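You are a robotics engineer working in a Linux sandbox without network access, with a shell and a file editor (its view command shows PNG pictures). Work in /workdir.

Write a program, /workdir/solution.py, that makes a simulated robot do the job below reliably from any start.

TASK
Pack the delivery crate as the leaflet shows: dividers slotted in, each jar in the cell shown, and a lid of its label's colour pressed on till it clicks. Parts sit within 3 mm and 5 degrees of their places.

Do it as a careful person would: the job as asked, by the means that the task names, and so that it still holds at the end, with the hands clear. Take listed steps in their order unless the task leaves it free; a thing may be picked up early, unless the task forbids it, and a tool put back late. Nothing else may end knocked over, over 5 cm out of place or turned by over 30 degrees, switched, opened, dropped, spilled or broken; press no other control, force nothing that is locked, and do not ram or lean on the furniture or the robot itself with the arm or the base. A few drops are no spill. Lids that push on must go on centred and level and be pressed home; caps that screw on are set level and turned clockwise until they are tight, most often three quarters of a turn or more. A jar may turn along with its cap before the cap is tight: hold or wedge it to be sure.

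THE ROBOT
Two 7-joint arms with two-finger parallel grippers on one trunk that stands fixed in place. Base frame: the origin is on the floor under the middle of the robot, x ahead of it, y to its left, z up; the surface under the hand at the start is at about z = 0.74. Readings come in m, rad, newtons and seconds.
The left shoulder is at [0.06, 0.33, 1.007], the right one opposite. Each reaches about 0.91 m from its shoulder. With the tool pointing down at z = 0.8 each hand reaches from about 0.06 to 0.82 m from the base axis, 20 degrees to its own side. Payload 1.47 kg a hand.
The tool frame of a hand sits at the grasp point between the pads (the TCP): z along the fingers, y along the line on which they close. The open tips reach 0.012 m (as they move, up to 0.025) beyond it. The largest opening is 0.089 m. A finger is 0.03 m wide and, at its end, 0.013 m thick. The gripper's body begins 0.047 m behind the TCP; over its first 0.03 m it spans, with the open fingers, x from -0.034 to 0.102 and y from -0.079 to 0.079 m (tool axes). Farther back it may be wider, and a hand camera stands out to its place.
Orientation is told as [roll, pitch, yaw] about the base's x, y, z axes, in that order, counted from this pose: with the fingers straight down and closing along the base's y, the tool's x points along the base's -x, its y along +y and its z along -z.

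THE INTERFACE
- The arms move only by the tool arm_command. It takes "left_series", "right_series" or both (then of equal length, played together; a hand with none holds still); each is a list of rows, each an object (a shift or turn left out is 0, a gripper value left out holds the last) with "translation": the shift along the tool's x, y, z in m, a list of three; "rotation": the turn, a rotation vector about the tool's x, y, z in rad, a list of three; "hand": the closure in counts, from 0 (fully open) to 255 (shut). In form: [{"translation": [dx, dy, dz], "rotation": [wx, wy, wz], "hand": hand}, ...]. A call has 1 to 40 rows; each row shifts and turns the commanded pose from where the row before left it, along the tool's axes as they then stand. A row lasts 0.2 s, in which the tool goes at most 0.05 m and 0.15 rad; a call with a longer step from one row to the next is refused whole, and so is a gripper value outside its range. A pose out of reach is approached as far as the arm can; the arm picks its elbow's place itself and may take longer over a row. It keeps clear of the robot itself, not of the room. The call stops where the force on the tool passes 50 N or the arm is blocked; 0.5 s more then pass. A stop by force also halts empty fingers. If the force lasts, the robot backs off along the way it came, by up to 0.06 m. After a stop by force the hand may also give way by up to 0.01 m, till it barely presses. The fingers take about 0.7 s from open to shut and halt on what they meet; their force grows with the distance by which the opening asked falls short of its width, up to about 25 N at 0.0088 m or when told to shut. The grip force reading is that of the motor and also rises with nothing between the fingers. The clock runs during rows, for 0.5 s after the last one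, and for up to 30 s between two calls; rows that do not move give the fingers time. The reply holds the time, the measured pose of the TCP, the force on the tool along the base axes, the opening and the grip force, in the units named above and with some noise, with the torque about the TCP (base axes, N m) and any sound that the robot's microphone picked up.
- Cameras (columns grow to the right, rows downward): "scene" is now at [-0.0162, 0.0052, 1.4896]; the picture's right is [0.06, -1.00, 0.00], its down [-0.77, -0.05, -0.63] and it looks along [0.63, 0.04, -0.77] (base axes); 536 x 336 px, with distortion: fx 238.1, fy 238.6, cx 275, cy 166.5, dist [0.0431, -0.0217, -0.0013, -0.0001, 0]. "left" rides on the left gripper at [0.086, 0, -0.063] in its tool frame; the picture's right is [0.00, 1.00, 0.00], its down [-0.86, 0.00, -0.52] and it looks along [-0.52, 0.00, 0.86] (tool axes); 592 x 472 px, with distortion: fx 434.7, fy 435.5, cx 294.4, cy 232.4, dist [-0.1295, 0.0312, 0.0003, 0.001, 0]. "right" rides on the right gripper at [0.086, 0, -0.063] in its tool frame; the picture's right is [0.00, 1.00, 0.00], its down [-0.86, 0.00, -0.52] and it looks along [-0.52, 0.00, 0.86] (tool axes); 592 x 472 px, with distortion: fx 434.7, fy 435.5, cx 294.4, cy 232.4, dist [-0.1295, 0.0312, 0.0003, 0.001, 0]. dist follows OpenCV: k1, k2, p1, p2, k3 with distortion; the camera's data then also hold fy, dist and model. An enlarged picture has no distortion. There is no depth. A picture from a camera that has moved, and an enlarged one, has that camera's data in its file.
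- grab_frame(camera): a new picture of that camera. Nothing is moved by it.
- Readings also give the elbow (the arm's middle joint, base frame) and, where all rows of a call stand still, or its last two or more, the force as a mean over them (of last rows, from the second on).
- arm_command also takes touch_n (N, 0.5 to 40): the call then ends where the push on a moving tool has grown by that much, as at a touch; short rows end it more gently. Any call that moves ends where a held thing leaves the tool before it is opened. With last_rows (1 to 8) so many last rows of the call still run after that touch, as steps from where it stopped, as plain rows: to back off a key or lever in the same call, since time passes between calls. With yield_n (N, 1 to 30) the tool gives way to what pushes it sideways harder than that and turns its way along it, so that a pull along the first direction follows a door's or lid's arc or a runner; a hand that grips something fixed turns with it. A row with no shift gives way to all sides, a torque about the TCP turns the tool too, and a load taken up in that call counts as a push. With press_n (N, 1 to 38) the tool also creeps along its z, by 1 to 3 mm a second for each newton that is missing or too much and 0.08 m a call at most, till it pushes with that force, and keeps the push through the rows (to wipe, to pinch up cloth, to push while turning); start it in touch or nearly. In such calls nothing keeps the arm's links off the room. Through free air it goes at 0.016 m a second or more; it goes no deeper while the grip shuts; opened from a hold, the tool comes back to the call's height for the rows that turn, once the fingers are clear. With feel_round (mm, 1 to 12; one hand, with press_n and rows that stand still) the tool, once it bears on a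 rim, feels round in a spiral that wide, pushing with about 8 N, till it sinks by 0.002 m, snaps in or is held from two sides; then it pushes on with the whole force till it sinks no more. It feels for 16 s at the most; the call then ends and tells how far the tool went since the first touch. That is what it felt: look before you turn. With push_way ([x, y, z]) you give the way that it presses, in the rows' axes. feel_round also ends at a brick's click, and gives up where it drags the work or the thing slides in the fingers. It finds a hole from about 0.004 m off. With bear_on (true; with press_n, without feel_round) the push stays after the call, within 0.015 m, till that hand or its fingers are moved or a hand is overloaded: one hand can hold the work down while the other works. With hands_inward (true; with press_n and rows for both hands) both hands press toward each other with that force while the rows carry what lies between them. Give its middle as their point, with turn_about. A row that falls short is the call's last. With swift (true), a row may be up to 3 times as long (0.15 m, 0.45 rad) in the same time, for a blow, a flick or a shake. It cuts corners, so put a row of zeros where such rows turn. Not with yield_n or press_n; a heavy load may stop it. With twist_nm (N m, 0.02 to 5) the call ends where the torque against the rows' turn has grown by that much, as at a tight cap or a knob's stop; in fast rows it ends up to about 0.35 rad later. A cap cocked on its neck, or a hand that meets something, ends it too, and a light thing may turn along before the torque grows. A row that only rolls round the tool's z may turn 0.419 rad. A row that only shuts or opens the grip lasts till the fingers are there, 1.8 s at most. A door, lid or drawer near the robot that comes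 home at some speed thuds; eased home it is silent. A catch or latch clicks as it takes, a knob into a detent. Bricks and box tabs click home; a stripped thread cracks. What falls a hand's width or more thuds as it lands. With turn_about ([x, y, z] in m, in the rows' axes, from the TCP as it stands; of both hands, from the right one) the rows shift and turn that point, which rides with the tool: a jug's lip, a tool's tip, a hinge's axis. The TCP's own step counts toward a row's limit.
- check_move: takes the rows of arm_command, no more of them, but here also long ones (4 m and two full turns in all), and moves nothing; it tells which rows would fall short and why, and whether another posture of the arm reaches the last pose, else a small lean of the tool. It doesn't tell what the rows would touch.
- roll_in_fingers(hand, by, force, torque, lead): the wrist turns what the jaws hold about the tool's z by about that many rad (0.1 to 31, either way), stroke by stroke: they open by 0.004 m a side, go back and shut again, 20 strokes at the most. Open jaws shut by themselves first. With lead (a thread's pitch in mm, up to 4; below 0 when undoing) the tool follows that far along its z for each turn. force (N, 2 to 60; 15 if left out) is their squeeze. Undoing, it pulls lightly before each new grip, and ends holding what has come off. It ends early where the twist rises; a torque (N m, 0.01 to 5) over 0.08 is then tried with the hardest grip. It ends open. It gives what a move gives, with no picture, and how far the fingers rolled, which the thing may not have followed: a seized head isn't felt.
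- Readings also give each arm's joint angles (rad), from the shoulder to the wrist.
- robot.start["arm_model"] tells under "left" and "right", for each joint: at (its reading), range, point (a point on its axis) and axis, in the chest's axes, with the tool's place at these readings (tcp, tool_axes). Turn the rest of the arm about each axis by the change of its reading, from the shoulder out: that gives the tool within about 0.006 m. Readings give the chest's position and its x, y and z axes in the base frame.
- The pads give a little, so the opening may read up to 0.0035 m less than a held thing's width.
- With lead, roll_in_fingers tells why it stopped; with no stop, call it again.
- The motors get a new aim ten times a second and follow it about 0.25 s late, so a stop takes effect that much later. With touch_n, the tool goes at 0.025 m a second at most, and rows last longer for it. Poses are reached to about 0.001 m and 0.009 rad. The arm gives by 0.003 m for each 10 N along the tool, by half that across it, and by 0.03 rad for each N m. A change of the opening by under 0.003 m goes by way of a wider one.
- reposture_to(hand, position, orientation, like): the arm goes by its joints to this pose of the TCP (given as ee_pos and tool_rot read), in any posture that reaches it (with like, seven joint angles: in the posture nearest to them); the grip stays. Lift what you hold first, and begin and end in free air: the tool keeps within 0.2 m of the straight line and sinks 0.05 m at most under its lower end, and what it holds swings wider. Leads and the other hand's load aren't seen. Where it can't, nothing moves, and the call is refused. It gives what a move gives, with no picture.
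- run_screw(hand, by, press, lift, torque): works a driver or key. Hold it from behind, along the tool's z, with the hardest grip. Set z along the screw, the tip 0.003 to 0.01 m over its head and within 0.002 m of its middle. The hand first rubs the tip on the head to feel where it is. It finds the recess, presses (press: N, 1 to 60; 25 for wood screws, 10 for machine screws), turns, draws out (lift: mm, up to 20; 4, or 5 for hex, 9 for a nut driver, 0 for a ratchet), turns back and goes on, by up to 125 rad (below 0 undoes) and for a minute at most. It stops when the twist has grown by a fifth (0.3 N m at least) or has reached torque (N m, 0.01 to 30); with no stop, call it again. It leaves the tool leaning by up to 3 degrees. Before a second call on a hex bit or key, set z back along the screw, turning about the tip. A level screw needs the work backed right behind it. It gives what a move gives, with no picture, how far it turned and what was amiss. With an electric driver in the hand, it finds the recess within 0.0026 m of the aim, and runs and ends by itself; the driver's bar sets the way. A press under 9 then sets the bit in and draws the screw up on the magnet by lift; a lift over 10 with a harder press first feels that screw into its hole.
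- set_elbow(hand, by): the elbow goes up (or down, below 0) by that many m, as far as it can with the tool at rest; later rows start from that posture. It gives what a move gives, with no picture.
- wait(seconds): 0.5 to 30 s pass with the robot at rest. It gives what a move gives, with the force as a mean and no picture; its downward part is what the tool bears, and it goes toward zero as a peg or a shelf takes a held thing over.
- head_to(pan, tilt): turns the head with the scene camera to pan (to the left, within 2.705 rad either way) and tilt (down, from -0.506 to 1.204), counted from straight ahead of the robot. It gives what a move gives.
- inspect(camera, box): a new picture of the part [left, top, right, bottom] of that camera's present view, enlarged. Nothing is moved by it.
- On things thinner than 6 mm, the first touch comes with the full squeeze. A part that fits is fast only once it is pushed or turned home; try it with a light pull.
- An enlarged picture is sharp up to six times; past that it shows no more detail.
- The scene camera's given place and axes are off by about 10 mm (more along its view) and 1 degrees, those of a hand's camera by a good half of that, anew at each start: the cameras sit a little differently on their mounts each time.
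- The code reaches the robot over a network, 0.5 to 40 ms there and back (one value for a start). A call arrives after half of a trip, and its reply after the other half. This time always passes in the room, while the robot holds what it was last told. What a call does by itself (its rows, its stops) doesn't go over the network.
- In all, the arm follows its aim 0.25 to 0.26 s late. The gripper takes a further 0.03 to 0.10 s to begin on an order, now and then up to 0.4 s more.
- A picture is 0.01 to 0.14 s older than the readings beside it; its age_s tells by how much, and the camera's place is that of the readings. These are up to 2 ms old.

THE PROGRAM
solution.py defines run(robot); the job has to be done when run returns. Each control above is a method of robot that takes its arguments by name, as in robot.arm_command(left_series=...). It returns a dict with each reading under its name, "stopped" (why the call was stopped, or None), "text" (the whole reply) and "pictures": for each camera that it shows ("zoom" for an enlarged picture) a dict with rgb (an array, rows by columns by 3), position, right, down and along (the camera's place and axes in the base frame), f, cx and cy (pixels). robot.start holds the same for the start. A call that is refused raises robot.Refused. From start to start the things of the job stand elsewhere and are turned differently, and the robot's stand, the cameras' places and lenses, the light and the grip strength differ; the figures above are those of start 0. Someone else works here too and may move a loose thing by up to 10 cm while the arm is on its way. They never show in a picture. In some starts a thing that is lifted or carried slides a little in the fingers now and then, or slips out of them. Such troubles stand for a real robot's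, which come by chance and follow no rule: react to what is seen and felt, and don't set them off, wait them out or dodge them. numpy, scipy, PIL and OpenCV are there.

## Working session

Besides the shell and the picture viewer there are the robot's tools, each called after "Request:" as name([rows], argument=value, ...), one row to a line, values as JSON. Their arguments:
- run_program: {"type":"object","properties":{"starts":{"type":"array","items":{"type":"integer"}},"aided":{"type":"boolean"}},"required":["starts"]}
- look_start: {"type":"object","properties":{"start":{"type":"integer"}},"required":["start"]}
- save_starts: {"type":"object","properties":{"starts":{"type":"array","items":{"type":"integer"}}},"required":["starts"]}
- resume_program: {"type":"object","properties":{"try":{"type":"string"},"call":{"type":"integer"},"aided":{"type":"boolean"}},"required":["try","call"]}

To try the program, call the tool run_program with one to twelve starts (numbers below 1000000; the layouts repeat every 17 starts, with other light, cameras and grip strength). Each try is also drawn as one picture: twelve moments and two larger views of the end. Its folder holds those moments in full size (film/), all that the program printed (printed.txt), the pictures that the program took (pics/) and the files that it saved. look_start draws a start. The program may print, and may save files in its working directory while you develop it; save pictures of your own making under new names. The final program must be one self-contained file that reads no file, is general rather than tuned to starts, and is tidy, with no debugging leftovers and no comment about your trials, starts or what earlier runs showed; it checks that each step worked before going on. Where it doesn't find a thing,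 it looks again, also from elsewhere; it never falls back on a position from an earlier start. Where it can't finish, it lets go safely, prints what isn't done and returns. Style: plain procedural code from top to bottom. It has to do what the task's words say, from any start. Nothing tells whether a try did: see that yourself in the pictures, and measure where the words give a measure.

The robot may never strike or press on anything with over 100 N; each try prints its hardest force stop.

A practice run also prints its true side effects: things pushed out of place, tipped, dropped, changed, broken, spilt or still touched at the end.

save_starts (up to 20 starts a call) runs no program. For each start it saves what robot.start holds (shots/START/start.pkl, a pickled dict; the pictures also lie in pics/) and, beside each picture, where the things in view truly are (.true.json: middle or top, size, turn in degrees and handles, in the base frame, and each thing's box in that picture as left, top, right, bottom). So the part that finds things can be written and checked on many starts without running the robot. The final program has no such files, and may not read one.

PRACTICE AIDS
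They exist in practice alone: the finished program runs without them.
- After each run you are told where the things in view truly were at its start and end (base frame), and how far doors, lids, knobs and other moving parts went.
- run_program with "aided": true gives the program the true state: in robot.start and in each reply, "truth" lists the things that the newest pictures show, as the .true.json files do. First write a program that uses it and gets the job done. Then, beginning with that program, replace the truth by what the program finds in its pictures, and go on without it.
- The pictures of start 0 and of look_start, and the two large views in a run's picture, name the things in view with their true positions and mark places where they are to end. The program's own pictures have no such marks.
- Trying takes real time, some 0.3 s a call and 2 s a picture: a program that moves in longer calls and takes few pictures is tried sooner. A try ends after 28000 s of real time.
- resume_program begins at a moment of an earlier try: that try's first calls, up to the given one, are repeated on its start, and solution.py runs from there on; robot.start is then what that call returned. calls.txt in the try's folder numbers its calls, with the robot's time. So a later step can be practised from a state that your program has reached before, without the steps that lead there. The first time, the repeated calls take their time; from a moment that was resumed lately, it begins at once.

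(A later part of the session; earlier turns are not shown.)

```bash
cd /workdir && ls && wc -l src/*.py && cat src/10_base.py src/45_plan.py
```

```text
__pycache__
build.sh
chk.py
dev.py
ds.py
ds2.py
ds3.py
e1.py
e2.py
e3.py
e4.py
e5.py
ed.py
ev.py
ev2.py
kin.py
lg.sh
lib0.py
lo.py
main.py
main_div1.py
main_drop.py
main_lid.py
main_old2.py
main_stuck.py
main_x.py
mk.sh
mont.py
off.py
pics
runs
sh2.py
shots
show.py
solution.py
src
start0
t1.py
t10.py
t11.py
t12.py
t13.py
t14.py
t15.py
t16.py
t17.py
t18.py
t19.py
t2.py
t20.py
t21.py
t22.py
t23.py
t24.py
t25.py
t26.py
t27.py
t28.py
t29.py
t3.py
t30.py
t31.py
t32.py
t33.py
t34.py
t35.py
t36.py
t37.py
t38.py
t39.py
t4.py
t40.py
t41.py
t42.py
t43.py
t44.py
t45.py
t46.py
t47.py
t48.py
t49.py
t5.py
t50.py
t51.py
t52.py
t53.py
t54.py
t55.py
t56.py
t57.py
t58.py
t59.py
t6.py
t7.py
t8.py
t9.py
tmp
tx.sh
   147 src/10_base.py
   133 src/20_pictures.py
   146 src/30_fit.py
   140 src/35_shapes.py
   226 src/40_find.py
   308 src/45_plan.py
   180 src/50_motion.py
   173 src/60_track.py
   111 src/62_stray.py
   155 src/65_survey.py
   220 src/70_take.py
   122 src/75_put.py
   139 src/80_run.py
  2200 total
"""Pack the delivery crate as its leaflet shows: dividers, then row by row the jars and their lids."""
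import functools
import itertools

import cv2
import numpy as np
from scipy import ndimage, optimize, spatial
from scipy.spatial.transform import Rotation

# Sizes in metres. Every part has its origin in the middle of its foot, x along its length and z up.
TABLE = 0.74
TRAY_L, TRAY_W, TRAY_H, TRAY_FLOOR = 0.33, 0.27, 0.014, 0.004
CRATE_L, CRATE_W, CRATE_H, CRATE_FLOOR = 0.292, 0.152, 0.038, 0.008
WALL, LINER, LINER_H, SLOT, PITCH = 0.005, 0.004, 0.036, 0.0076, 0.070
LONG, SHORT, THICK, HIGH, NOTCH = 0.280, 0.140, 0.006, 0.042, 0.0215
RACK_FLOOR, RACK_PITCH, RAIL_ASIDE, RAIL_H = 0.006, 0.036, 0.045, 0.014
JAR_R, JAR_H, BAND_LOW, BAND_HIGH = 0.026, 0.078, 0.0305, 0.0605
NECK_R, NECK_Z, RIM_R, RIM_Z = 0.0237, 0.064, 0.0226, 0.0762
LID_R, LID_H, LID_SEAT = 0.0275, 0.014, 0.067
LEAFLET_W, LEAFLET_H, LEAFLET_LEAN = 0.42, 0.297, 0.51
PLAN_ASIDE, PLAN_UP, PLAN_PITCH = 0.101, 0.042, 0.032

RISE = 0.11  # at this height over the table a thing is clear of the tops of all others
ROOM = 0.008  # a hand that keeps this far from other things is well clear of them
ON_TABLE = [0.003, 0.003, 1e-5, 1e-5, 1e-5, 0.02]  # how freely a fit may shift and turn a thing that stands on the table
JAMMED = 1.5  # a lid that pulls the hand down with more newtons than this is not free
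WIDE_OPEN = 0.089
MEETING = (0.52, 0.0, 0.95)  # where the hands pass a part to each other
CAMERA_AT, CAMERA_TIP = np.array([0.0862, 0.0, -0.063]), 0.5431  # a hand camera's place in its tool frame
ELBOW_UP = [-0.67, -0.59, 0.0, 2.34, 0.0, 1.4, -2.24]  # a parked arm's joints, far from their limits

CAMERAS = ("left", "right", "scene")
COLOURS = ("red", "yellow", "green", "blue")
WOOD = {"scene": (1.68, 1, 0.39), "left": (1.66, 1, 0.44), "right": (1.6, 1, 0.47)}  # the crate's colour without a cast
DIVIDERS = ("long divider", "short divider")
SIDE = {"left": 1.0, "right": -1.0}
SHOULDER = {hand: np.array([0.06, side * 0.33, 1.007]) for hand, side in SIDE.items()}
OTHER = {"left": "right", "right": "left"}
DOWN = np.diag([-1.0, 1.0, -1.0])
UP = np.array([0.0, 0.0, 1.0])
DEG = np.pi / 180

# What the program knows: the last readings, the cameras' mounting errors and the things' poses.
known = {}


class Trouble(Exception):
    """A step did not work out."""


class Stuck(Trouble):
    """An arm could not follow its rows."""


# ---------------------------------------------------------------- poses

def rot(vector):
    return cv2.Rodrigues(np.asarray(vector, float))[0]


def rotvec(matrix):
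    return Rotation.from_matrix(matrix).as_rotvec()


def frame(place=(0, 0, 0), axes=np.eye(3)):
    pose = np.eye(4)
    pose[:3, :3], pose[:3, 3] = axes, place
    return pose


def flat(x, y, z, yaw=0.0):
    return frame((x, y, z), rot(UP * yaw))


def nudge(six):
    return frame(six[:3], rot(six[3:6]))


def shifted(pose, by):
    return frame(by) @ pose


def apply(pose, points):
    return np.asarray(points, float) @ pose[:3, :3].T + pose[:3, 3]


def inverse(pose):
    return np.linalg.inv(pose)


def yaw_of(pose):
    return np.arctan2(pose[1, 0], pose[0, 0])


def tilt_of(pose):
    return np.arccos(np.clip(pose[2, 2], -1, 1))


def wrap(angle, period=2 * np.pi):
    return (angle + period / 2) % period - period / 2


def heading(angle):
    return np.array([np.cos(angle), np.sin(angle), 0.0])


def unit(vectors):
    return vectors / np.maximum(np.linalg.norm(vectors, axis=-1, keepdims=True), 1e-12)


def upright(pose):
    return flat(*pose[:3, 3], yaw_of(pose))


def level_grid(low, high, cell, z):
    """The points of a level grid between two corners, by row and column."""
    return np.stack(np.meshgrid(np.arange(low[0], high[0], cell), np.arange(low[1], high[1], cell), [z]), -1)[:, :, 0]


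def apart(a, b):
    """The level distance between two poses."""
    return np.linalg.norm(a[:2, 3] - b[:2, 3])


def count_near(pose, others):
    return sum(apart(pose, other) < 0.03 for other in others)


def box(pose, low, high):
    """A box between two corners given in a pose's axes, as its middle's pose and half sizes."""
    low, high = np.array(low, float), np.array(high, float)
    return pose @ frame((low + high) / 2), np.abs(high - low) / 2


def beam(a, b, half):
    """A square box from one point to another."""
    along = unit(b - a)
    aside = unit(np.cross(along, (0.01, 0.02, 1)))
    return frame((a + b) / 2, np.c_[along, aside, np.cross(along, aside)]), np.array([np.linalg.norm(b - a) / 2 + half, half, half])


def points_in(boxes, step):
    """Points that fill the boxes to their corners."""
    grids = [np.meshgrid(*[np.linspace(-h, h, int(2 * h / step) + 2) for h in half]) for _, half in boxes]
    return np.vstack([apply(pose, np.reshape(grid, (3, -1)).T) for (pose, _), grid in zip(boxes, grids)])


# ---------------------------------------------------------------- choosing poses for the hands

def rim_points(length, width, z, corner=0.0):
    corners = [(-length / 2, -width / 2, z), (length / 2, -width / 2, z), (length / 2, width / 2, z), (-length / 2, width / 2, z)]
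    points = np.vstack([line(a, b, UP, 0.005, 0)[:, :3] for a, b in zip(corners, corners[1:] + corners)])
    inner = np.array([length / 2 - corner, width / 2 - corner, z])
    core = np.clip(points, -inner, inner)
    return core + corner * unit(points - core)


def round_points(radius, high):
    rings = [(radius, z) for z in np.linspace(0, high, int(high / 0.012) + 2)] + [(radius / 2, 0), (radius / 2, high)]
    return np.vstack([arc(min(r, NECK_R) if z > NECK_Z else r, z, 0, 2 * np.pi, 0, 0, int(1200 * r))[:, :3] for r, z in rings])


def divider_kind(length, tips):
    boxes = functools.partial(divider_boxes, length)
    return {"boxes": boxes, "points": points_in(boxes(np.eye(4)), 0.009), "shape": divider_shape(length),
            "size": (length, THICK, HIGH), "tips": tips, "lean": 45}


def round_kind(radius, high, shape, tips, lean):
    return {"boxes": functools.partial(round_boxes, radius, high), "points": round_points(radius, high), "shape": shape,
            "size": (2 * radius, 2 * radius, high), "tips": tips, "lean": lean}


# For each kind of thing: the boxes that may hide what is behind it, and points on it that the hands keep clear of.
# For the parts also: their shape in pictures, their size, the height of the finger tips above their foot,
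# and how far the hand may lean while putting them in place.
KINDS = {
    "long divider": divider_kind(LONG, 0.016),
    "short divider": divider_kind(SHORT, 0.018),
    "jar": round_kind(JAR_R, JAR_H, band_shape, 0.048, 15),
    "lid": round_kind(LID_R, LID_H, lid_shape, 0.002, 20),
    "crate": {"boxes": crate_boxes,
              "points": np.vstack([rim_points(CRATE_L - inset, CRATE_W - inset, z)
                                   for inset in (0, 2 * (WALL + LINER)) for z in (CRATE_H / 2, CRATE_H)])},
    "tray": {"boxes": lambda pose: [],
             "points": np.vstack([rim_points(TRAY_L - inset, TRAY_W - inset, TRAY_H, 0.015) for inset in (0, 0.012)])},
    "rack": {"boxes": lambda pose: [], "points": points_in(rack_boxes(np.eye(4)), 0.011)},
    "leaflet": {"boxes": leaflet_boxes, "points": points_in(leaflet_boxes(np.eye(4)), 0.012)},
}


def obstacles(near, skip):
    """Points on the known things round a pose, and where the fingers have met something."""
    points = [apply(thing["pose"], KINDS[thing["kind"]]["points"]) for thing in known["things"] if thing is not skip]
    points = np.vstack(points + known["felt"])
    return points[np.linalg.norm(points[:, :2] - near[:2, 3], axis=1) < 0.35]


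def clearance(tool, points, width, shut=None):
    """How far a hand stays from the nearest of the points, up to ROOM; below zero if it meets them or the table."""
    near, least = apply(inverse(tool), points), ROOM
    near = near[(np.abs(near[:, :2]) < 0.115).all(1)]
    for k, (pose, half) in enumerate(hand_boxes(np.eye(4), width, shut=shut)):
        # The finger tips come down gently and may graze what a part rests on.
        middle = pose[:3, 3] - UP * (0.002 if k >= 4 else 0)
        if apply(tool, middle)[2] - np.abs(tool[2, :3]) @ half < TABLE + (0 if k >= 4 else ROOM):
            return -1.0
        beyond = np.abs(near - middle) - half
        least = np.min(np.linalg.norm(beyond.clip(0), axis=1) + beyond.max(1).clip(None, 0), initial=least)
    return least


def tool_at(place, yaw, lean=0.0):
    """A tool pose. Its camera lies opposite to the yaw's heading; a lean tips the fingers towards the camera."""
    return frame(place, rot(UP * yaw) @ DOWN @ rot((0, lean, 0)))


def tip_and_yaw(hand, tool):
    """A tool's turn, split into the tipping of its axis and the yaw that the wrist has wound up."""
    axis = np.cross(-UP, tool[:3, 2])
    tip = unit(axis) * tipping(tool)
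    middle = SIDE[hand] * 160 * DEG
    return tip, middle + wrap(yaw_of(rot(-tip) @ tool[:3, :3] @ DOWN) - middle)


def tipping(tool):
    """The angle between a tool's axis and straight down."""
    return np.pi - tilt_of(tool)


def stretch(hand, tool):
    """How far the arm's wrist is from its shoulder with the tool at a pose."""
    way = apply(tool, (0, 0, -0.247)) - SHOULDER[hand]
    along = way @ tool[:3, 2]
    return np.hypot(along, np.sqrt(way @ way - along ** 2) - 0.076)


def best_tool(hand, options, thing, width, shut=None, rise=RISE, yaw=None):
    """Of (cost, tool) options, the one that is cheap, clear of other things and in reach, also when raised.

    Returns its merit and the tool; the tool is None if no option will do.
    """
    points, best = obstacles(options[0][1], thing), (-np.inf, None)
    for cost, tool in options:
        wound = tip_and_yaw(hand, tool)[1]
        reach = max(stretch(hand, shifted(tool, UP * up)) for up in (0, rise))
        cost += 0.003 * reach + 0.0004 * abs(wound - (SIDE[hand] * 135 * DEG if yaw is None else yaw))
        if ROOM - cost > best[0] and 0.25 < reach < 0.638 and abs(SIDE[hand] * wound - 160 * DEG) < 135 * DEG:
            room = clearance(tool, points, width, shut)
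            if room > 0.001 and room - cost > best[0]:
                best = (room - cost, tool)
    return best


def to_take(width):
    """The fingers' opening for going round a thing of this width."""
    return max(width + 0.012, 0.022)


def to_leave(width):
    """The fingers' opening for drawing off it."""
    return max(width + 0.009, 0.016)


def turns_of(kind):
    """The turns about its own z that leave a part as it is."""
    return np.arange(0, 360, 7.5 if kind in ROUND else 180) * DEG


def stance(kind, pose):
    """How a part lies: "standing", "upside down" or "lying", a frame under it whose z points up through it, and
    its size along that frame's axes."""
    length, thick, high = KINDS[kind]["size"]
    pose = upright(pose) if tilt_of(pose) < 6 * DEG else pose
    rising = pose[2, :3]
    if abs(rising[2]) > (np.cos(50 * DEG) if kind in ROUND else abs(rising[1])):
        name, x, z, size = "standing" if rising[2] > 0 else "upside down", (1, 0, 0), UP * np.sign(rising[2]), (length, thick, high)
    elif kind in ROUND:
        name, x, z, size = "lying", UP, unit(rising * (1, 1, 0)), (high, thick, length)
    else:
        name, x, z, size = "lying", (1, 0, 0), unit(rising * (0, 1, 0)), (length, high, thick)
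    return name, pose @ frame(UP * high / 2 - z * size[2] / 2, np.c_[x, np.cross(z, x), z]), size


def grasps(kind, pose, lean, anyhow=False):
    """The (cost, tool) options that would grip a part at a pose.

    A part that does not stand is taken near an end, which leaves room for the other hand.
    With anyhow, a divider may also be taken at other places and less deeply.
    """
    name, base, (length, width, high) = stance(kind, pose)
    tips = 0.001 + high / 10 if name == "lying" else KINDS[kind]["tips"]
    end, options = max(length / 2 - 0.023, 0), []
    for turn in (0, np.pi) if name == "lying" else turns_of(kind):
        if kind in DIVIDERS and name != "standing":
            places = [(0, np.array((s * end, 0, 0))) for s in (-1, 1)]
        elif name == "lying":
            places = [(0, np.array((-end, 0, 0)))]
        else:
            places = [(0, heading(turn) * (0.033 if kind == "short divider" else -min(0.008, 0.025 * np.sin(lean))))]
        if anyhow and kind in DIVIDERS:
            others = (0.085, end, end + 0.016) if kind == "long divider" else (end, end + 0.016)
            places += [(0.005, np.array((s * x, 0, 0))) for x in others for s in (-1, 1)]
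            places += [(cost + 0.002, place + UP * 0.012) for cost, place in places if name != "lying"]
        for cost, place in places:
            tool = base @ tool_at(place + UP * (tips + 0.015 * np.sin(lean)), turn, lean) @ frame(-UP * finger_reach(width))
            options.append((cost + 0.008 * tipping(tool), tool))
    return options


def choose_grasp(thing, goal=None):
    """The merit, hand and tool pose of the best grasp with which the thing can also be put at the goal."""
    kind, best = thing["kind"], (-np.inf, None, None)
    name, _, (_, width, _) = stance(kind, thing["pose"])
    if goal is not None and name != "standing":
        return best
    for lean in np.arange(0, 61 if goal is None else KINDS[kind]["lean"] + 1, 5) * DEG:
        taking = grasps(kind, thing["pose"], lean, goal is None)
        for hand in SIDE:
            # A divider that lies flat is best passed on with its upper edge towards the other hand.
            options = [(cost + 0.004 * (SIDE[hand] * tool[:3, 1] @ thing["pose"][:3, 2] < -0.5), tool) for cost, tool in taking]
            merit, tool = best_tool(hand, options, thing, to_take(width), width)
            if goal is not None and merit + ROOM > best[0]:
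                merit += best_tool(hand, grasps(kind, goal, lean), thing, to_leave(width), width, goal_rise(goal))[0]
            elif goal is not None:
                continue
            if merit > best[0]:
                best = (merit, hand, tool)
    return best


def goal_rise(goal):
    """How far above a goal the thing for it is carried."""
    return max(TABLE + RISE - goal[2, 3], 0.04)


def choose_placing(goal):
    """The tool pose that sets the held thing at a goal, turned as suits the hand; None if there is none."""
    hand, thing, hold, width = (known["held"][key] for key in ("hand", "thing", "hold", "width"))
    options = [(0, goal @ flat(0, 0, 0, turn) @ inverse(hold)) for turn in turns_of(thing["kind"])]
    if tipping(options[0][1]) > 70 * DEG:
        return None
    return best_tool(hand, options, thing, to_leave(width), width, goal_rise(goal), tip_and_yaw(hand, tool_of(hand))[1])[1]


def choose_meeting():
    """The poses at which the holding hand offers its part in the air and the other hand takes it as if it stood."""
    giver, thing, hold, width = (known["held"][key] for key in ("hand", "thing", "hold", "width"))
    kind, standing = thing["kind"], frame(UP * 2 * TABLE)
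    giving, middle = standing @ inverse(hold), standing @ frame(UP * KINDS[kind]["size"][2] / 2)
    points = points_in(hand_boxes(giving, to_take(width), shut=width), 0.008)
    across, best = KINDS[kind]["size"][1], (-np.inf, None, None)
    for lean in (0, 10 * DEG, 20 * DEG):
        for cost, taking in grasps(kind, standing, lean)[::3 if kind in ROUND else 1]:
            room = clearance(taking, points, to_take(across) + 0.006, across)
            # The hands come from their own sides, and the pair may be rolled about the line between them.
            between = unit(apply(giving, -UP * 0.5) - apply(taking, -UP * 0.5)) * SIDE[giver]
            aside = unit(np.cross(between, (0.6, 0.7, 0.4)))
            facing = inverse(frame(middle[:3, 3], np.c_[aside, between, np.cross(aside, between)]))
            for roll in np.arange(0, 360 if room > 0.002 else 0, 15) * DEG:
                tools = [frame(MEETING, rot((0, roll, 0))) @ facing @ tool for tool in (giving, taking)]
                merit = room - cost + sum(best_tool(hand, [(0.01 * tipping(tool), tool)], thing, width, rise=0)[0]
                                          for hand, tool in zip((giver, OTHER[giver]), tools))
                if merit > best[0]:
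                    best = (merit, *tools)
    return best[1:]


def choose_pusher(thing, way, far):
    """The hand and tool pose that would push a part along a way with the side of the shut finger tips; or None."""
    own = apply(thing["pose"], KINDS[thing["kind"]]["points"])
    middle, low, top = own.mean(0), own[:, 2].min(), own[:, 2].max()
    in_line = own[np.abs((own - middle) @ np.cross(UP, way)) < 0.018]
    last = in_line[(in_line @ way).argmin()]
    behind = middle + way * ((last - middle) @ way - 0.021)
    ahead, options = obstacles(thing["pose"], thing), []
    for z, (turn, lean) in itertools.product(np.linspace(low + 0.003, top - 0.0025, 5), ((np.pi, 0), (0, 0), (0, 0.25), (0, 0.5))):
        tool = tool_at((*behind[:2], z + 0.015 * np.sin(lean)), np.arctan2(way[1], way[0]) + turn, lean) @ frame(-UP * finger_reach(0))
        if z < low + 0.035 and all(clearance(shifted(tool, way * step), ahead, 0) > 0.001 for step in np.arange(0.02, far + 0.02, 0.02)):
            options.append((0.02 * lean + 0.3 * (z - low), tool))
    if not options:
        return None
    (_, tool), hand = max(((best_tool(hand, options, None, 0), hand) for hand in SIDE), key=lambda option: option[0][0])
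    return None if tool is None else (hand, tool)


def choose_shove(thing):
    """The way, distance, hand and tool pose of a push that brings a part to where it can be gripped, or else into the open."""
    pose, own = thing["pose"], apply(thing["pose"], KINDS[thing["kind"]]["points"])
    others = obstacles(pose, thing)
    others, outline = others[others[:, 2] > own[:, 2].min() + 0.002, :2], spatial.KDTree(own[:, :2])

    def crowding(shift, within):
        return np.exp(-(outline.query(others - shift[:2], distance_upper_bound=3 * within)[0] / within) ** 2).sum()

    ways = [heading(yaw_of(pose) + turn * DEG) for turn in range(0, 360, 15 if thing["kind"] in ROUND else 90)]
    ways.sort(key=lambda way: crowding(0.025 * way, 0.015))
    fallback = None
    try:
        for far in (0.015, 0.03, 0.05, 0.07, 0.1, 0.13):
            ways = [way for way in ways if crowding(far * way, 0.004) < 1.2 * crowding(0 * way, 0.004) + 2 and (own + far * way)[:, 0].mean() > 0.42]
            for way in ways[:8]:
                thing["pose"] = pose
                pusher = choose_pusher(thing, way, far + 0.01)
                if pusher is not None:
                    thing["pose"] = shifted(pose, far * way)
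                    if choose_grasp(thing)[1] is not None:
                        return way, far + 0.01, *pusher
                    if far <= 0.05 and (fallback is None or far > fallback[1]):
                        fallback = (way, far, *pusher)
    finally:
        thing["pose"] = pose
    if fallback is None:
        raise Trouble(f"there is no way to grip the {thing['kind']}")
    return fallback


def choose_pin(hand):
    """The tool pose at which a hand's shut finger tips would hold down the tray next to the other hand; or None."""
    other = tool_of(OTHER[hand])
    spots = [spot for spot in tray_spots(0.03) if apart(spot, other) < 0.16]
    beside = np.vstack([points_in(hand_boxes(shifted(other, -UP * up), WIDE_OPEN, 0.01), 0.01) for up in (-0.04, 0, 0.07)])
    options = []
    for spot, lean in itertools.product(spots, (0, 0.4, 0.7, 0.9)):
        place = spot[:3, 3] + UP * (0.004 + 0.015 * np.sin(lean))
        tool = tool_at(place, np.arctan2(*(SHOULDER[hand] - place)[1::-1]), lean) @ frame(-UP * finger_reach(0))
        if stretch(hand, tool) < 0.64 and clearance(tool, beside, 0) > 0.001:
            options.append((0.2 * apart(spot, other), tool))
    return best_tool(hand, options, None, 0, rise=0.07)[1] if options else None


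def tray_spots(margin):
    """Places all over the trays' floors, this far or farther from their edges."""
    half = np.array([TRAY_L, TRAY_W]) / 2 - margin
    return [frame(place) for tray in things_of("tray") for place in apply(tray["pose"], level_grid(-half, half, 0.015, TRAY_FLOOR).reshape(-1, 3))]


def viewpoint(hand, target, yaw, lean, distance):
    """A tool pose whose camera has the target in the part of its picture that the fingers leave free."""
    tool = tool_at((0, 0, 0), SIDE[hand] * yaw * DEG, lean * DEG)
    return shifted(tool, target - apply(tool, CAMERA_AT + distance * np.array([-np.sin(24 * DEG), 0, np.cos(24 * DEG)])))


def choose_viewpoint(hand, thing, yaw):
    """A tool pose from which the hand's camera sees a thing aslant, with as little as may be in the way."""
    target = thing["pose"][:3, 3] + UP * (ROUND[thing["kind"]]["seen"] if thing["kind"] in ROUND else HIGH)
    blockers, options = solids(thing["pose"], thing), []
    for turn, (lean, distance, cost) in itertools.product(range(30, 300, 15), ((-12, 0.25, 0), (0, 0.25, 0.002), (62, 0.31, 0.004))):
        tool = viewpoint(hand, target, turn, lean, distance)
        eye = apply(tool, CAMERA_AT)
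        near = target + [JAR_R * heading(np.arctan2(*(eye - target)[1::-1]) + aside) - UP * 0.005 for aside in (-0.9, 0, 0.9)]
        options.append((cost + 0.006 * hidden(near, eye, blockers).mean(), tool))
    return best_tool(hand, options, None, WIDE_OPEN, rise=0, yaw=yaw)[1]
```

```bash
cd /workdir && cat src/70_take.py src/80_run.py
```

```text
# ---------------------------------------------------------------- taking parts up

def close_on(robot, hand, thing, tool, width):
    """Shuts the fingers on a part that they were to grip with the tool at a pose, and notes how they hold it."""
    opening = set_opening(robot, hand, 0)
    log('  shut', diff(tool_of(hand), tool)[:3], st(hand))  #dev
    if not -0.004 < opening - width < 0.0015:
        raise Trouble(f"the fingers did not close on the {thing['kind']}")
    # The pads bring the part to their middle; along them it stays where it was.
    miss = inverse(tool_of(hand)) @ tool
    hold = frame(miss[:3, 3] * (1, 0, 1), rot(rotvec(miss[:3, :3]) * (0, 1, 0))) @ inverse(tool) @ thing["pose"]
    known["held"] = {"hand": hand, "thing": thing, "hold": hold, "width": width, "from": thing["pose"]}


def grip(robot, hand, thing, tool):
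    """Closes the fingers on a part that rests somewhere; one that stands gets a last look from just above."""
    width = stance(thing["kind"], thing["pose"])[2][1]
    stands = tilt_of(thing["pose"]) < 6 * DEG
    grasp, up = inverse(upright(thing["pose"])) @ tool, unit(UP - tool[2, 1] * tool[:3, 1])
    log('grasp', thing["kind"], thing.get("colour"), hand, six(tool)[:3], 'lean %.0f yaw %.0f' % (tipping(tool) / DEG, tip_and_yaw(hand, tool)[1] / DEG), 'room %.1f' % (1e3 * clearance(tool, obstacles(tool, thing), to_take(width), width)))  #dev
    travel(robot, hand, shifted(tool, up * 0.045 + UP * (RISE - 0.045)))
    set_opening(robot, hand, to_take(width))
    touched = feel_to(robot, hand, tool[:3, 3] + up * 0.045, 2, 0.005)
    if stands:
        known['tag'] = 'hover'  #dev
        if not thing.get("astray") and (thing["kind"] != "jar" or tipping(tool) < 25 * DEG):
            refit_thing([look(robot, hand)], thing, 0.006)
        thing["pose"] = upright(thing["pose"])
        tool = thing["pose"] @ grasp
    settle(robot, hand, shifted(tool, up * 0.042), 0.001, 2)
    for short, step in ((0.012, 0.004), (0, 0.0015)):
        touched = touched or feel_to(robot, hand, tool[:3, 3] + up * short, 2, step)
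    if touched and (tool_of(hand)[:3, 3] - tool[:3, 3]) @ up > 0.003:
        known["felt"].append(apply(tool_of(hand), [(0, s * (to_take(width) / 2 + 0.007), finger_reach(width)) for s in (-1, 1)]))
        raise Trouble("the fingers met something")
    close_on(robot, hand, thing, tool, width)


def shove(robot, thing):
    """Pushes a part that the fingers cannot get round towards open ground."""
    way, far, hand, tool = choose_shove(thing)
    log('shove', thing["kind"], six(thing["pose"]), way, far, hand, apply(tool, UP * finger_reach(0)) * 1e3, tipping(tool) / DEG)  #dev
    travel(robot, hand, shifted(tool, UP * RISE))
    set_opening(robot, hand, 0)
    if not lower(robot, hand, tool[2, 3] + 0.008, 2, 0.005):
        settle(robot, hand, shifted(tool, UP * 0.007), 0.001, 2)
        if lower(robot, hand, tool[2, 3], 1.5, 0.0008):
            log('  rests', diff(tool_of(hand), tool), st(hand))  #dev
            settle(robot, hand, shifted(tool_of(hand), UP * 0.0015), tries=1)
        log('  from', diff(tool_of(hand), tool)[:3])  #dev
        start = tool_of(hand)
        feel_to(robot, hand, start[:3, 3] + way * (far + 0.006), 4, 0.003)
        log('  shoved', diff(tool_of(hand), tool)[:3], known["reading"]["stopped"])  #dev
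        thing["pose"] = shifted(thing["pose"], way * max(apart(tool_of(hand), start) - 0.006, 0))
    lift(robot, hand, RISE)


def pull_free(robot):
    """Frees the held lid from a tray's rim on which it is jammed: a long, steady pull while the other hand holds the tray down."""
    puller = known["held"]["hand"]
    hand, pull = OTHER[puller], min(18, 0.8 * known["reading"][puller + "_grip_force"])
    force = force_after(robot, puller, -UP * 0.006, 4)
    start, tool = tool_of(puller), choose_pin(hand)
    if tool is None:
        let_go(robot)
        raise Trouble("the tray cannot be held down")
    try:
        log('  pin', six(tool)[:3], tipping(tool) / DEG, pull)  #dev
        set_opening(robot, hand, 0)
        move(robot, hand, shifted(tool, UP * 0.16) @ frame(-UP * 0.1), shifted(tool, UP * 0.07))
        lower(robot, hand, tool[2, 3] - 0.012, 3, 0.003)
        play(robot, hand, rest(15), press_n=36, push_way=(-UP @ tool_of(hand)[:3, :3]).tolist(), bear_on=True)
        for _ in range(80):
            force = force_after(robot, puller, (0.0003 * (force + UP * pull)).clip(-0.004, 0.004), 20)
            log('  pull', diff(tool_of(puller), start)[:3], force, known["reading"][puller + "_torque"], known["reading"][hand + "_contact_force"])  #dev
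            # The lid may swing in the fingers and still hang on the rim, so it is free only well above it.
            if force[2] > -JAMMED and tool_of(puller)[2, 3] > start[2, 3] + 0.04:
                return
        raise Trouble("the lid does not come off the tray")
    except Trouble:
        if known["held"]:
            let_go(robot)
        raise
    finally:
        lift(robot, hand, 0.07)
        move(robot, hand, shifted(tool_of(hand), UP * 0.09) @ frame(-UP * 0.1))
        park(robot, hand)


def pick(robot, kind, colour, goal):
    """Lifts a loose part of a kind and colour: a stray one first, else the one that is easiest to put at the goal."""
    def grasp_for(thing):
        merit, hand, tool = choose_grasp(thing, goal)
        if hand is None:
            merit, hand, tool = choose_grasp(thing)
            merit = max(merit, -0.02) - 0.02
        return merit - 0.03 * count_near(thing["pose"], known["tried"]), hand, tool

    thing = max(loose(kind, colour), key=lambda thing: 1 if thing.get("astray") else grasp_for(thing)[0])
    known["tried"].append(thing["pose"])
    try:
        for _ in range(4):
            if thing.get("astray"):
                scrutinise(robot, thing)
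            else:
                known['tag'] = 'view'  #dev
                _, hand, tool = grasp_for(thing)
                hand = hand or ("left" if thing["pose"][1, 3] > 0 else "right")
                view = examine(robot, hand, thing, None if tool is None else tip_and_yaw(hand, tool)[1])
                refit_thing([view], thing, 0.024)
                if kind == "lid":
                    refit_trays([view])
            _, hand, tool = grasp_for(thing)
            if hand is not None:
                break
            shove(robot, thing)
        else:
            raise Trouble(f"there is no way to grip the {kind}")
        grip(robot, hand, thing, tool)
        if kind == "lid" and force_after(robot, hand, UP * 0.006, 5)[2] < -JAMMED:
            pull_free(robot)
    except Trouble:
        thing["astray"] = True
        raise
    thing["astray"] = False
    known.update(tried=[], sought=[])
    lift(robot, hand, goal_rise(thing["pose"]))


def carry(robot, goal):
    """Carries the held thing to above a goal, and returns the turn with which it is to be set there."""
    tool = choose_placing(goal)
    if tool is None:
        raise Trouble("there is no room for the hand")
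    travel(robot, known["held"]["hand"], shifted(tool, UP * goal_rise(goal)))
    return inverse(goal) @ tool @ known["held"]["hold"]


def tool_for(pose):
    """The tool pose at which the held thing has a pose."""
    return pose @ inverse(known["held"]["hold"])


def let_go(robot, place=None):
    """Opens the fingers, notes the thing as packed if it has reached its place, and lifts the hand clear."""
    hand, thing, width = (known["held"][key] for key in ("hand", "thing", "width"))
    thing["pose"], known["held"] = upright(held_pose()), None
    if place is not None:
        thing["place"], thing["pose"][2, 3] = place, TABLE + place[2, 3]
    set_opening(robot, hand, to_leave(width))
    lift(robot, hand, goal_rise(thing["pose"]) + 0.005)


def set_down(robot, tool, doubt):
    """Lowers the held thing till it stands; the ground must be met within the doubt of the tool's height."""
    hand = known["held"]["hand"]
    early = lower(robot, hand, tool[2, 3] + doubt + 0.002, 2, 0.004)
    if not early:
        settle(robot, hand, shifted(tool, UP * (doubt + 0.002)))
    stands = not early and lower(robot, hand, tool[2, 3] - doubt - 0.004, 3, 0.001)
    log('  down', diff(tool_of(hand), tool), early, stands, st(hand)[-60:])  #dev
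    if not stands:
        raise Trouble("it did not come to stand where it should")


def free_spot(goal):
    """A spot on a tray where the held thing can be stood, and taken from to the goal with another grasp; or None."""
    thing = known["held"]["thing"]
    spots = tray_spots(0.04)
    rooms = [np.linalg.norm((obstacles(spot, thing) - spot[:3, 3])[:, :2], axis=1).min() for spot in spots]
    for room, spot in sorted(zip(rooms, spots), key=lambda entry: -entry[0] + 0.1 * apart(entry[1], held_pose())):
        thing["pose"] = spot
        if room > 0.04 and not count_near(spot, known["tried"]) and choose_placing(spot) is not None and choose_grasp(thing, goal)[1] is not None:
            return spot
    return None


def set_aside(robot, spot):
    """Stands the held thing on a spot of a tray."""
    log('aside', six(spot))  #dev
    thing = known["held"]["thing"]
    known["tried"].append(spot)
    set_down(robot, tool_for(spot @ carry(robot, spot)), 0.012)
    known["tried"].clear()
    let_go(robot)
    thing["pose"][2, 3] = spot[2, 3]


def hand_over(robot):
    """Passes the held part to the other hand, so that it hangs the right way up."""
    giver, thing, given = (known["held"][key] for key in ("hand", "thing", "width"))
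    taker, width, origin = OTHER[giver], KINDS[thing["kind"]]["size"][1], known["held"]["from"]
    offering, taking = choose_meeting()
    if offering is None:
        raise Trouble(f"the {thing['kind']} cannot be passed to the other hand")
    log('meet', giver, six(offering), six(taking))  #dev
    travel(robot, giver, frame(offering[:3, 3], tool_of(giver)[:3, :3]))
    move(robot, giver, offering, step=0.025)
    grasp = inverse(offering @ known["held"]["hold"]) @ taking
    set_opening(robot, taker, WIDE_OPEN)
    move(robot, taker, taking @ frame(-UP * 0.11))
    known['tag'] = 'meet'  #dev
    refit_held([look(robot, hand) for hand in SIDE])
    thing["pose"] = held_pose()
    taking = thing["pose"] @ grasp
    set_opening(robot, taker, to_take(width) + 0.004)
    move(robot, taker, taking @ frame(-UP * 0.045), step=0.02)
    settle(robot, taker, taking @ frame(-UP * 0.045), 0.001, 2)
    try:
        if feel_to(robot, taker, taking[:3, 3], 2, 0.003):
            raise Trouble("the hands met")
        close_on(robot, taker, thing, taking, width)
    finally:
        leaving = giver if holds(taker) else taker
        set_opening(robot, leaving, to_take(given if holds(taker) else width))
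        move(robot, leaving, tool_of(leaving) @ frame(-UP * 0.1), step=0.01)
        park(robot, leaving)
    known["held"]["from"] = origin


# ---------------------------------------------------------------- the job

def back_off(robot):
    """After a step that failed, opens empty fingers that are shut and lifts the hands over everything."""
    for hand in SIDE:
        lowest = apply(held_pose(), KINDS[known["held"]["thing"]["kind"]]["points"])[:, 2].min() if holds(hand) else tool_of(hand)[2, 3] - 0.025
        if not holds(hand) and known["reading"][hand + "_grip_force"] > 10:
            set_opening(robot, hand, known["reading"][hand + "_width"] + 0.012)
        if lowest < TABLE + RISE - 0.01:
            lift(robot, hand, TABLE + RISE - lowest)


def keep_trying(robot, step, tries):
    """Does a step till it works; it is told how often it has failed."""
    for attempt in range(tries):
        try:
            if attempt:
                back_off(robot)
            return step(robot, attempt)
        except Trouble as trouble:
            log('TROUBLE', trouble, known["reading"]["stopped"], known["heard"][-20:])  #dev
            reason = trouble
    raise reason


def fetch(robot, kind, colour, goal):
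    """Gets a part into a hand that holds it the right way for putting it at the goal."""
    for _ in range(5):
        if not known["held"]:
            pick(robot, kind, colour, goal)
        if tipping(tool_for(goal)) < (KINDS[kind]["lean"] + 4) * DEG and choose_placing(goal) is not None:
            return
        spot = free_spot(goal) if kind in ROUND else None
        if spot is None:
            hand_over(robot)
        else:
            set_aside(robot, spot)
    raise Trouble("no grasp reaches its place")


def pack(robot, attempt, kind, colour, place):
    """Brings one part to its place in the crate and makes sure that it sits there."""
    thing = next((thing for thing in packed(kind) if thing["place"] is place), None)
    if thing is None and not loose(kind, colour) and attempt > 2:
        known["things"].append({"kind": kind, "colour": colour, "pose": known["crate"]["pose"], "astray": True})
    if attempt:
        survey(robot, attempt - 1)
    if thing is None or is_held(thing):
        if not known["held"] and not loose(kind, colour):
            raise Trouble(f"no loose {kind} for it is in sight")
        fetch(robot, kind, colour, jar_under(place)["pose"] @ frame(UP * LID_SEAT) if kind == "lid" else known["crate"]["pose"] @ place)
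        known["hand"], thing = known["held"]["hand"], known["held"]["thing"]
        if kind in DIVIDERS:
            slot_in(robot, place, attempt > 0)
        elif kind == "jar" or "place" in thing:
            stand_in(robot, place)
        else:
            press_on(robot, place, attempt > 0)
    try:
        confirm(robot, known["hand"], thing)
    except Trouble:
        # A jar or divider that fails its check twice is taken out again like any stray part.
        thing["doubted"] = not thing.get("doubted")
        if not thing["doubted"] and kind != "lid" and not is_held(thing):
            del thing["place"]
            thing["astray"] = True
        raise
    known.update(tried=[], sought=[], felt=[])


def leaflet_steps():
    """The parts in the leaflet's order, as (name, kind, colour, place in the crate)."""
    steps = [("the long divider", "long divider", None, flat(0, 0, CRATE_FLOOR))]
    steps += [(f"short divider {k + 1}", "short divider", None, flat((k - 1) * PITCH, 0, CRATE_FLOOR, np.pi / 2)) for k in range(3)]
    for row, name in enumerate(("back", "front")):
        cells = [(known["plan"][4 * row + k], flat((k - 1.5) * PITCH, (0.5 - row) * PITCH, CRATE_FLOOR)) for k in range(4)]
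        # Each hand begins with the cell farthest from it: the jars come from the left, the lids from the right.
        cells.sort(key=lambda cell: (known["crate"]["pose"] @ cell[1])[1, 3])
        steps += [(f"the {name} row's {colour} jar", "jar", colour, place) for colour, place in cells]
        steps += [(f"the {name} row's {colour} lid", "lid", colour, shifted(place, UP * LID_SEAT)) for colour, place in cells[::-1]]
    return steps


def check_all(robot, attempt):
    """Looks over the packed crate once more, and sees to every lid that is not plainly in its place."""
    park(robot, *SIDE)
    known['tag'] = 'end'  #dev
    seek_crate(middle_zoom(robot, known["crate"]["pose"][1, 3]))
    view = crate_zoom(robot)
    refit_crate([view])
    for lid in packed("lid"):
        refit_thing([view], lid)
        log('FINAL', lid["colour"], six(inverse(known["crate"]["pose"] @ lid["place"]) @ lid["pose"])[:3])  #dev
    for lid in packed("lid"):
        if misplacement(lid)[0] > 0.0022:
            confirm(robot, known["hand"], lid)


def withdraw(robot, attempt):
    """Puts back what is still held and parks both hands."""
    back_off(robot)
    if known["held"]:
        hand, origin = known["held"]["hand"], known["held"]["from"]
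        if attempt == 0:
            origin = origin @ carry(robot, origin)
        lower(robot, hand, tool_for(origin)[2, 3] - 0.02, 3, 0.002)
        let_go(robot)
    park(robot, *SIDE)


def run(robot):
    robot = Spy(robot)  #dev
    crate = {"kind": "crate", "pose": np.eye(4)}
    known.update(reading=robot.start, heard="", held=None, hand="right", crate=crate, things=[crate], tried=[], sought=[], felt=[],
                 offset={hand: np.zeros(6) for hand in SIDE}, mount={camera: np.zeros(6) for camera in CAMERAS},
                 balance={camera: np.ones(3) for camera in CAMERAS})
    for camera in CAMERAS:
        known["scene"] = make_view(robot.start["pictures"][camera], camera, robot.start)
    to_do = ["the dividers", "the jars", "the lids"]
    try:
        keep_trying(robot, withdraw, 2)
        for step in (measure_crate, read_leaflet, find_dividers, find_parts):
            keep_trying(robot, step, 5)
        steps = leaflet_steps()
        to_do = [step[0] for step in steps] + ["the last check"]
        for _, kind, colour, place in steps:
            checkpoint(len(to_do))  #dev
            keep_trying(robot, functools.partial(pack, kind=kind, colour=colour, place=place), 7)
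            to_do.pop(0)
        keep_trying(robot, check_all, 3)
        print("The crate is packed.")
    except Trouble as trouble:
        print(f"Stopped because {trouble}. Not done: {', '.join(to_do)}.")
    finally:  #dev
        dump()  #dev
    try:
        keep_trying(robot, withdraw, 3)
    except Trouble as trouble:
        print(f"The hands are not parked because {trouble}.")
```

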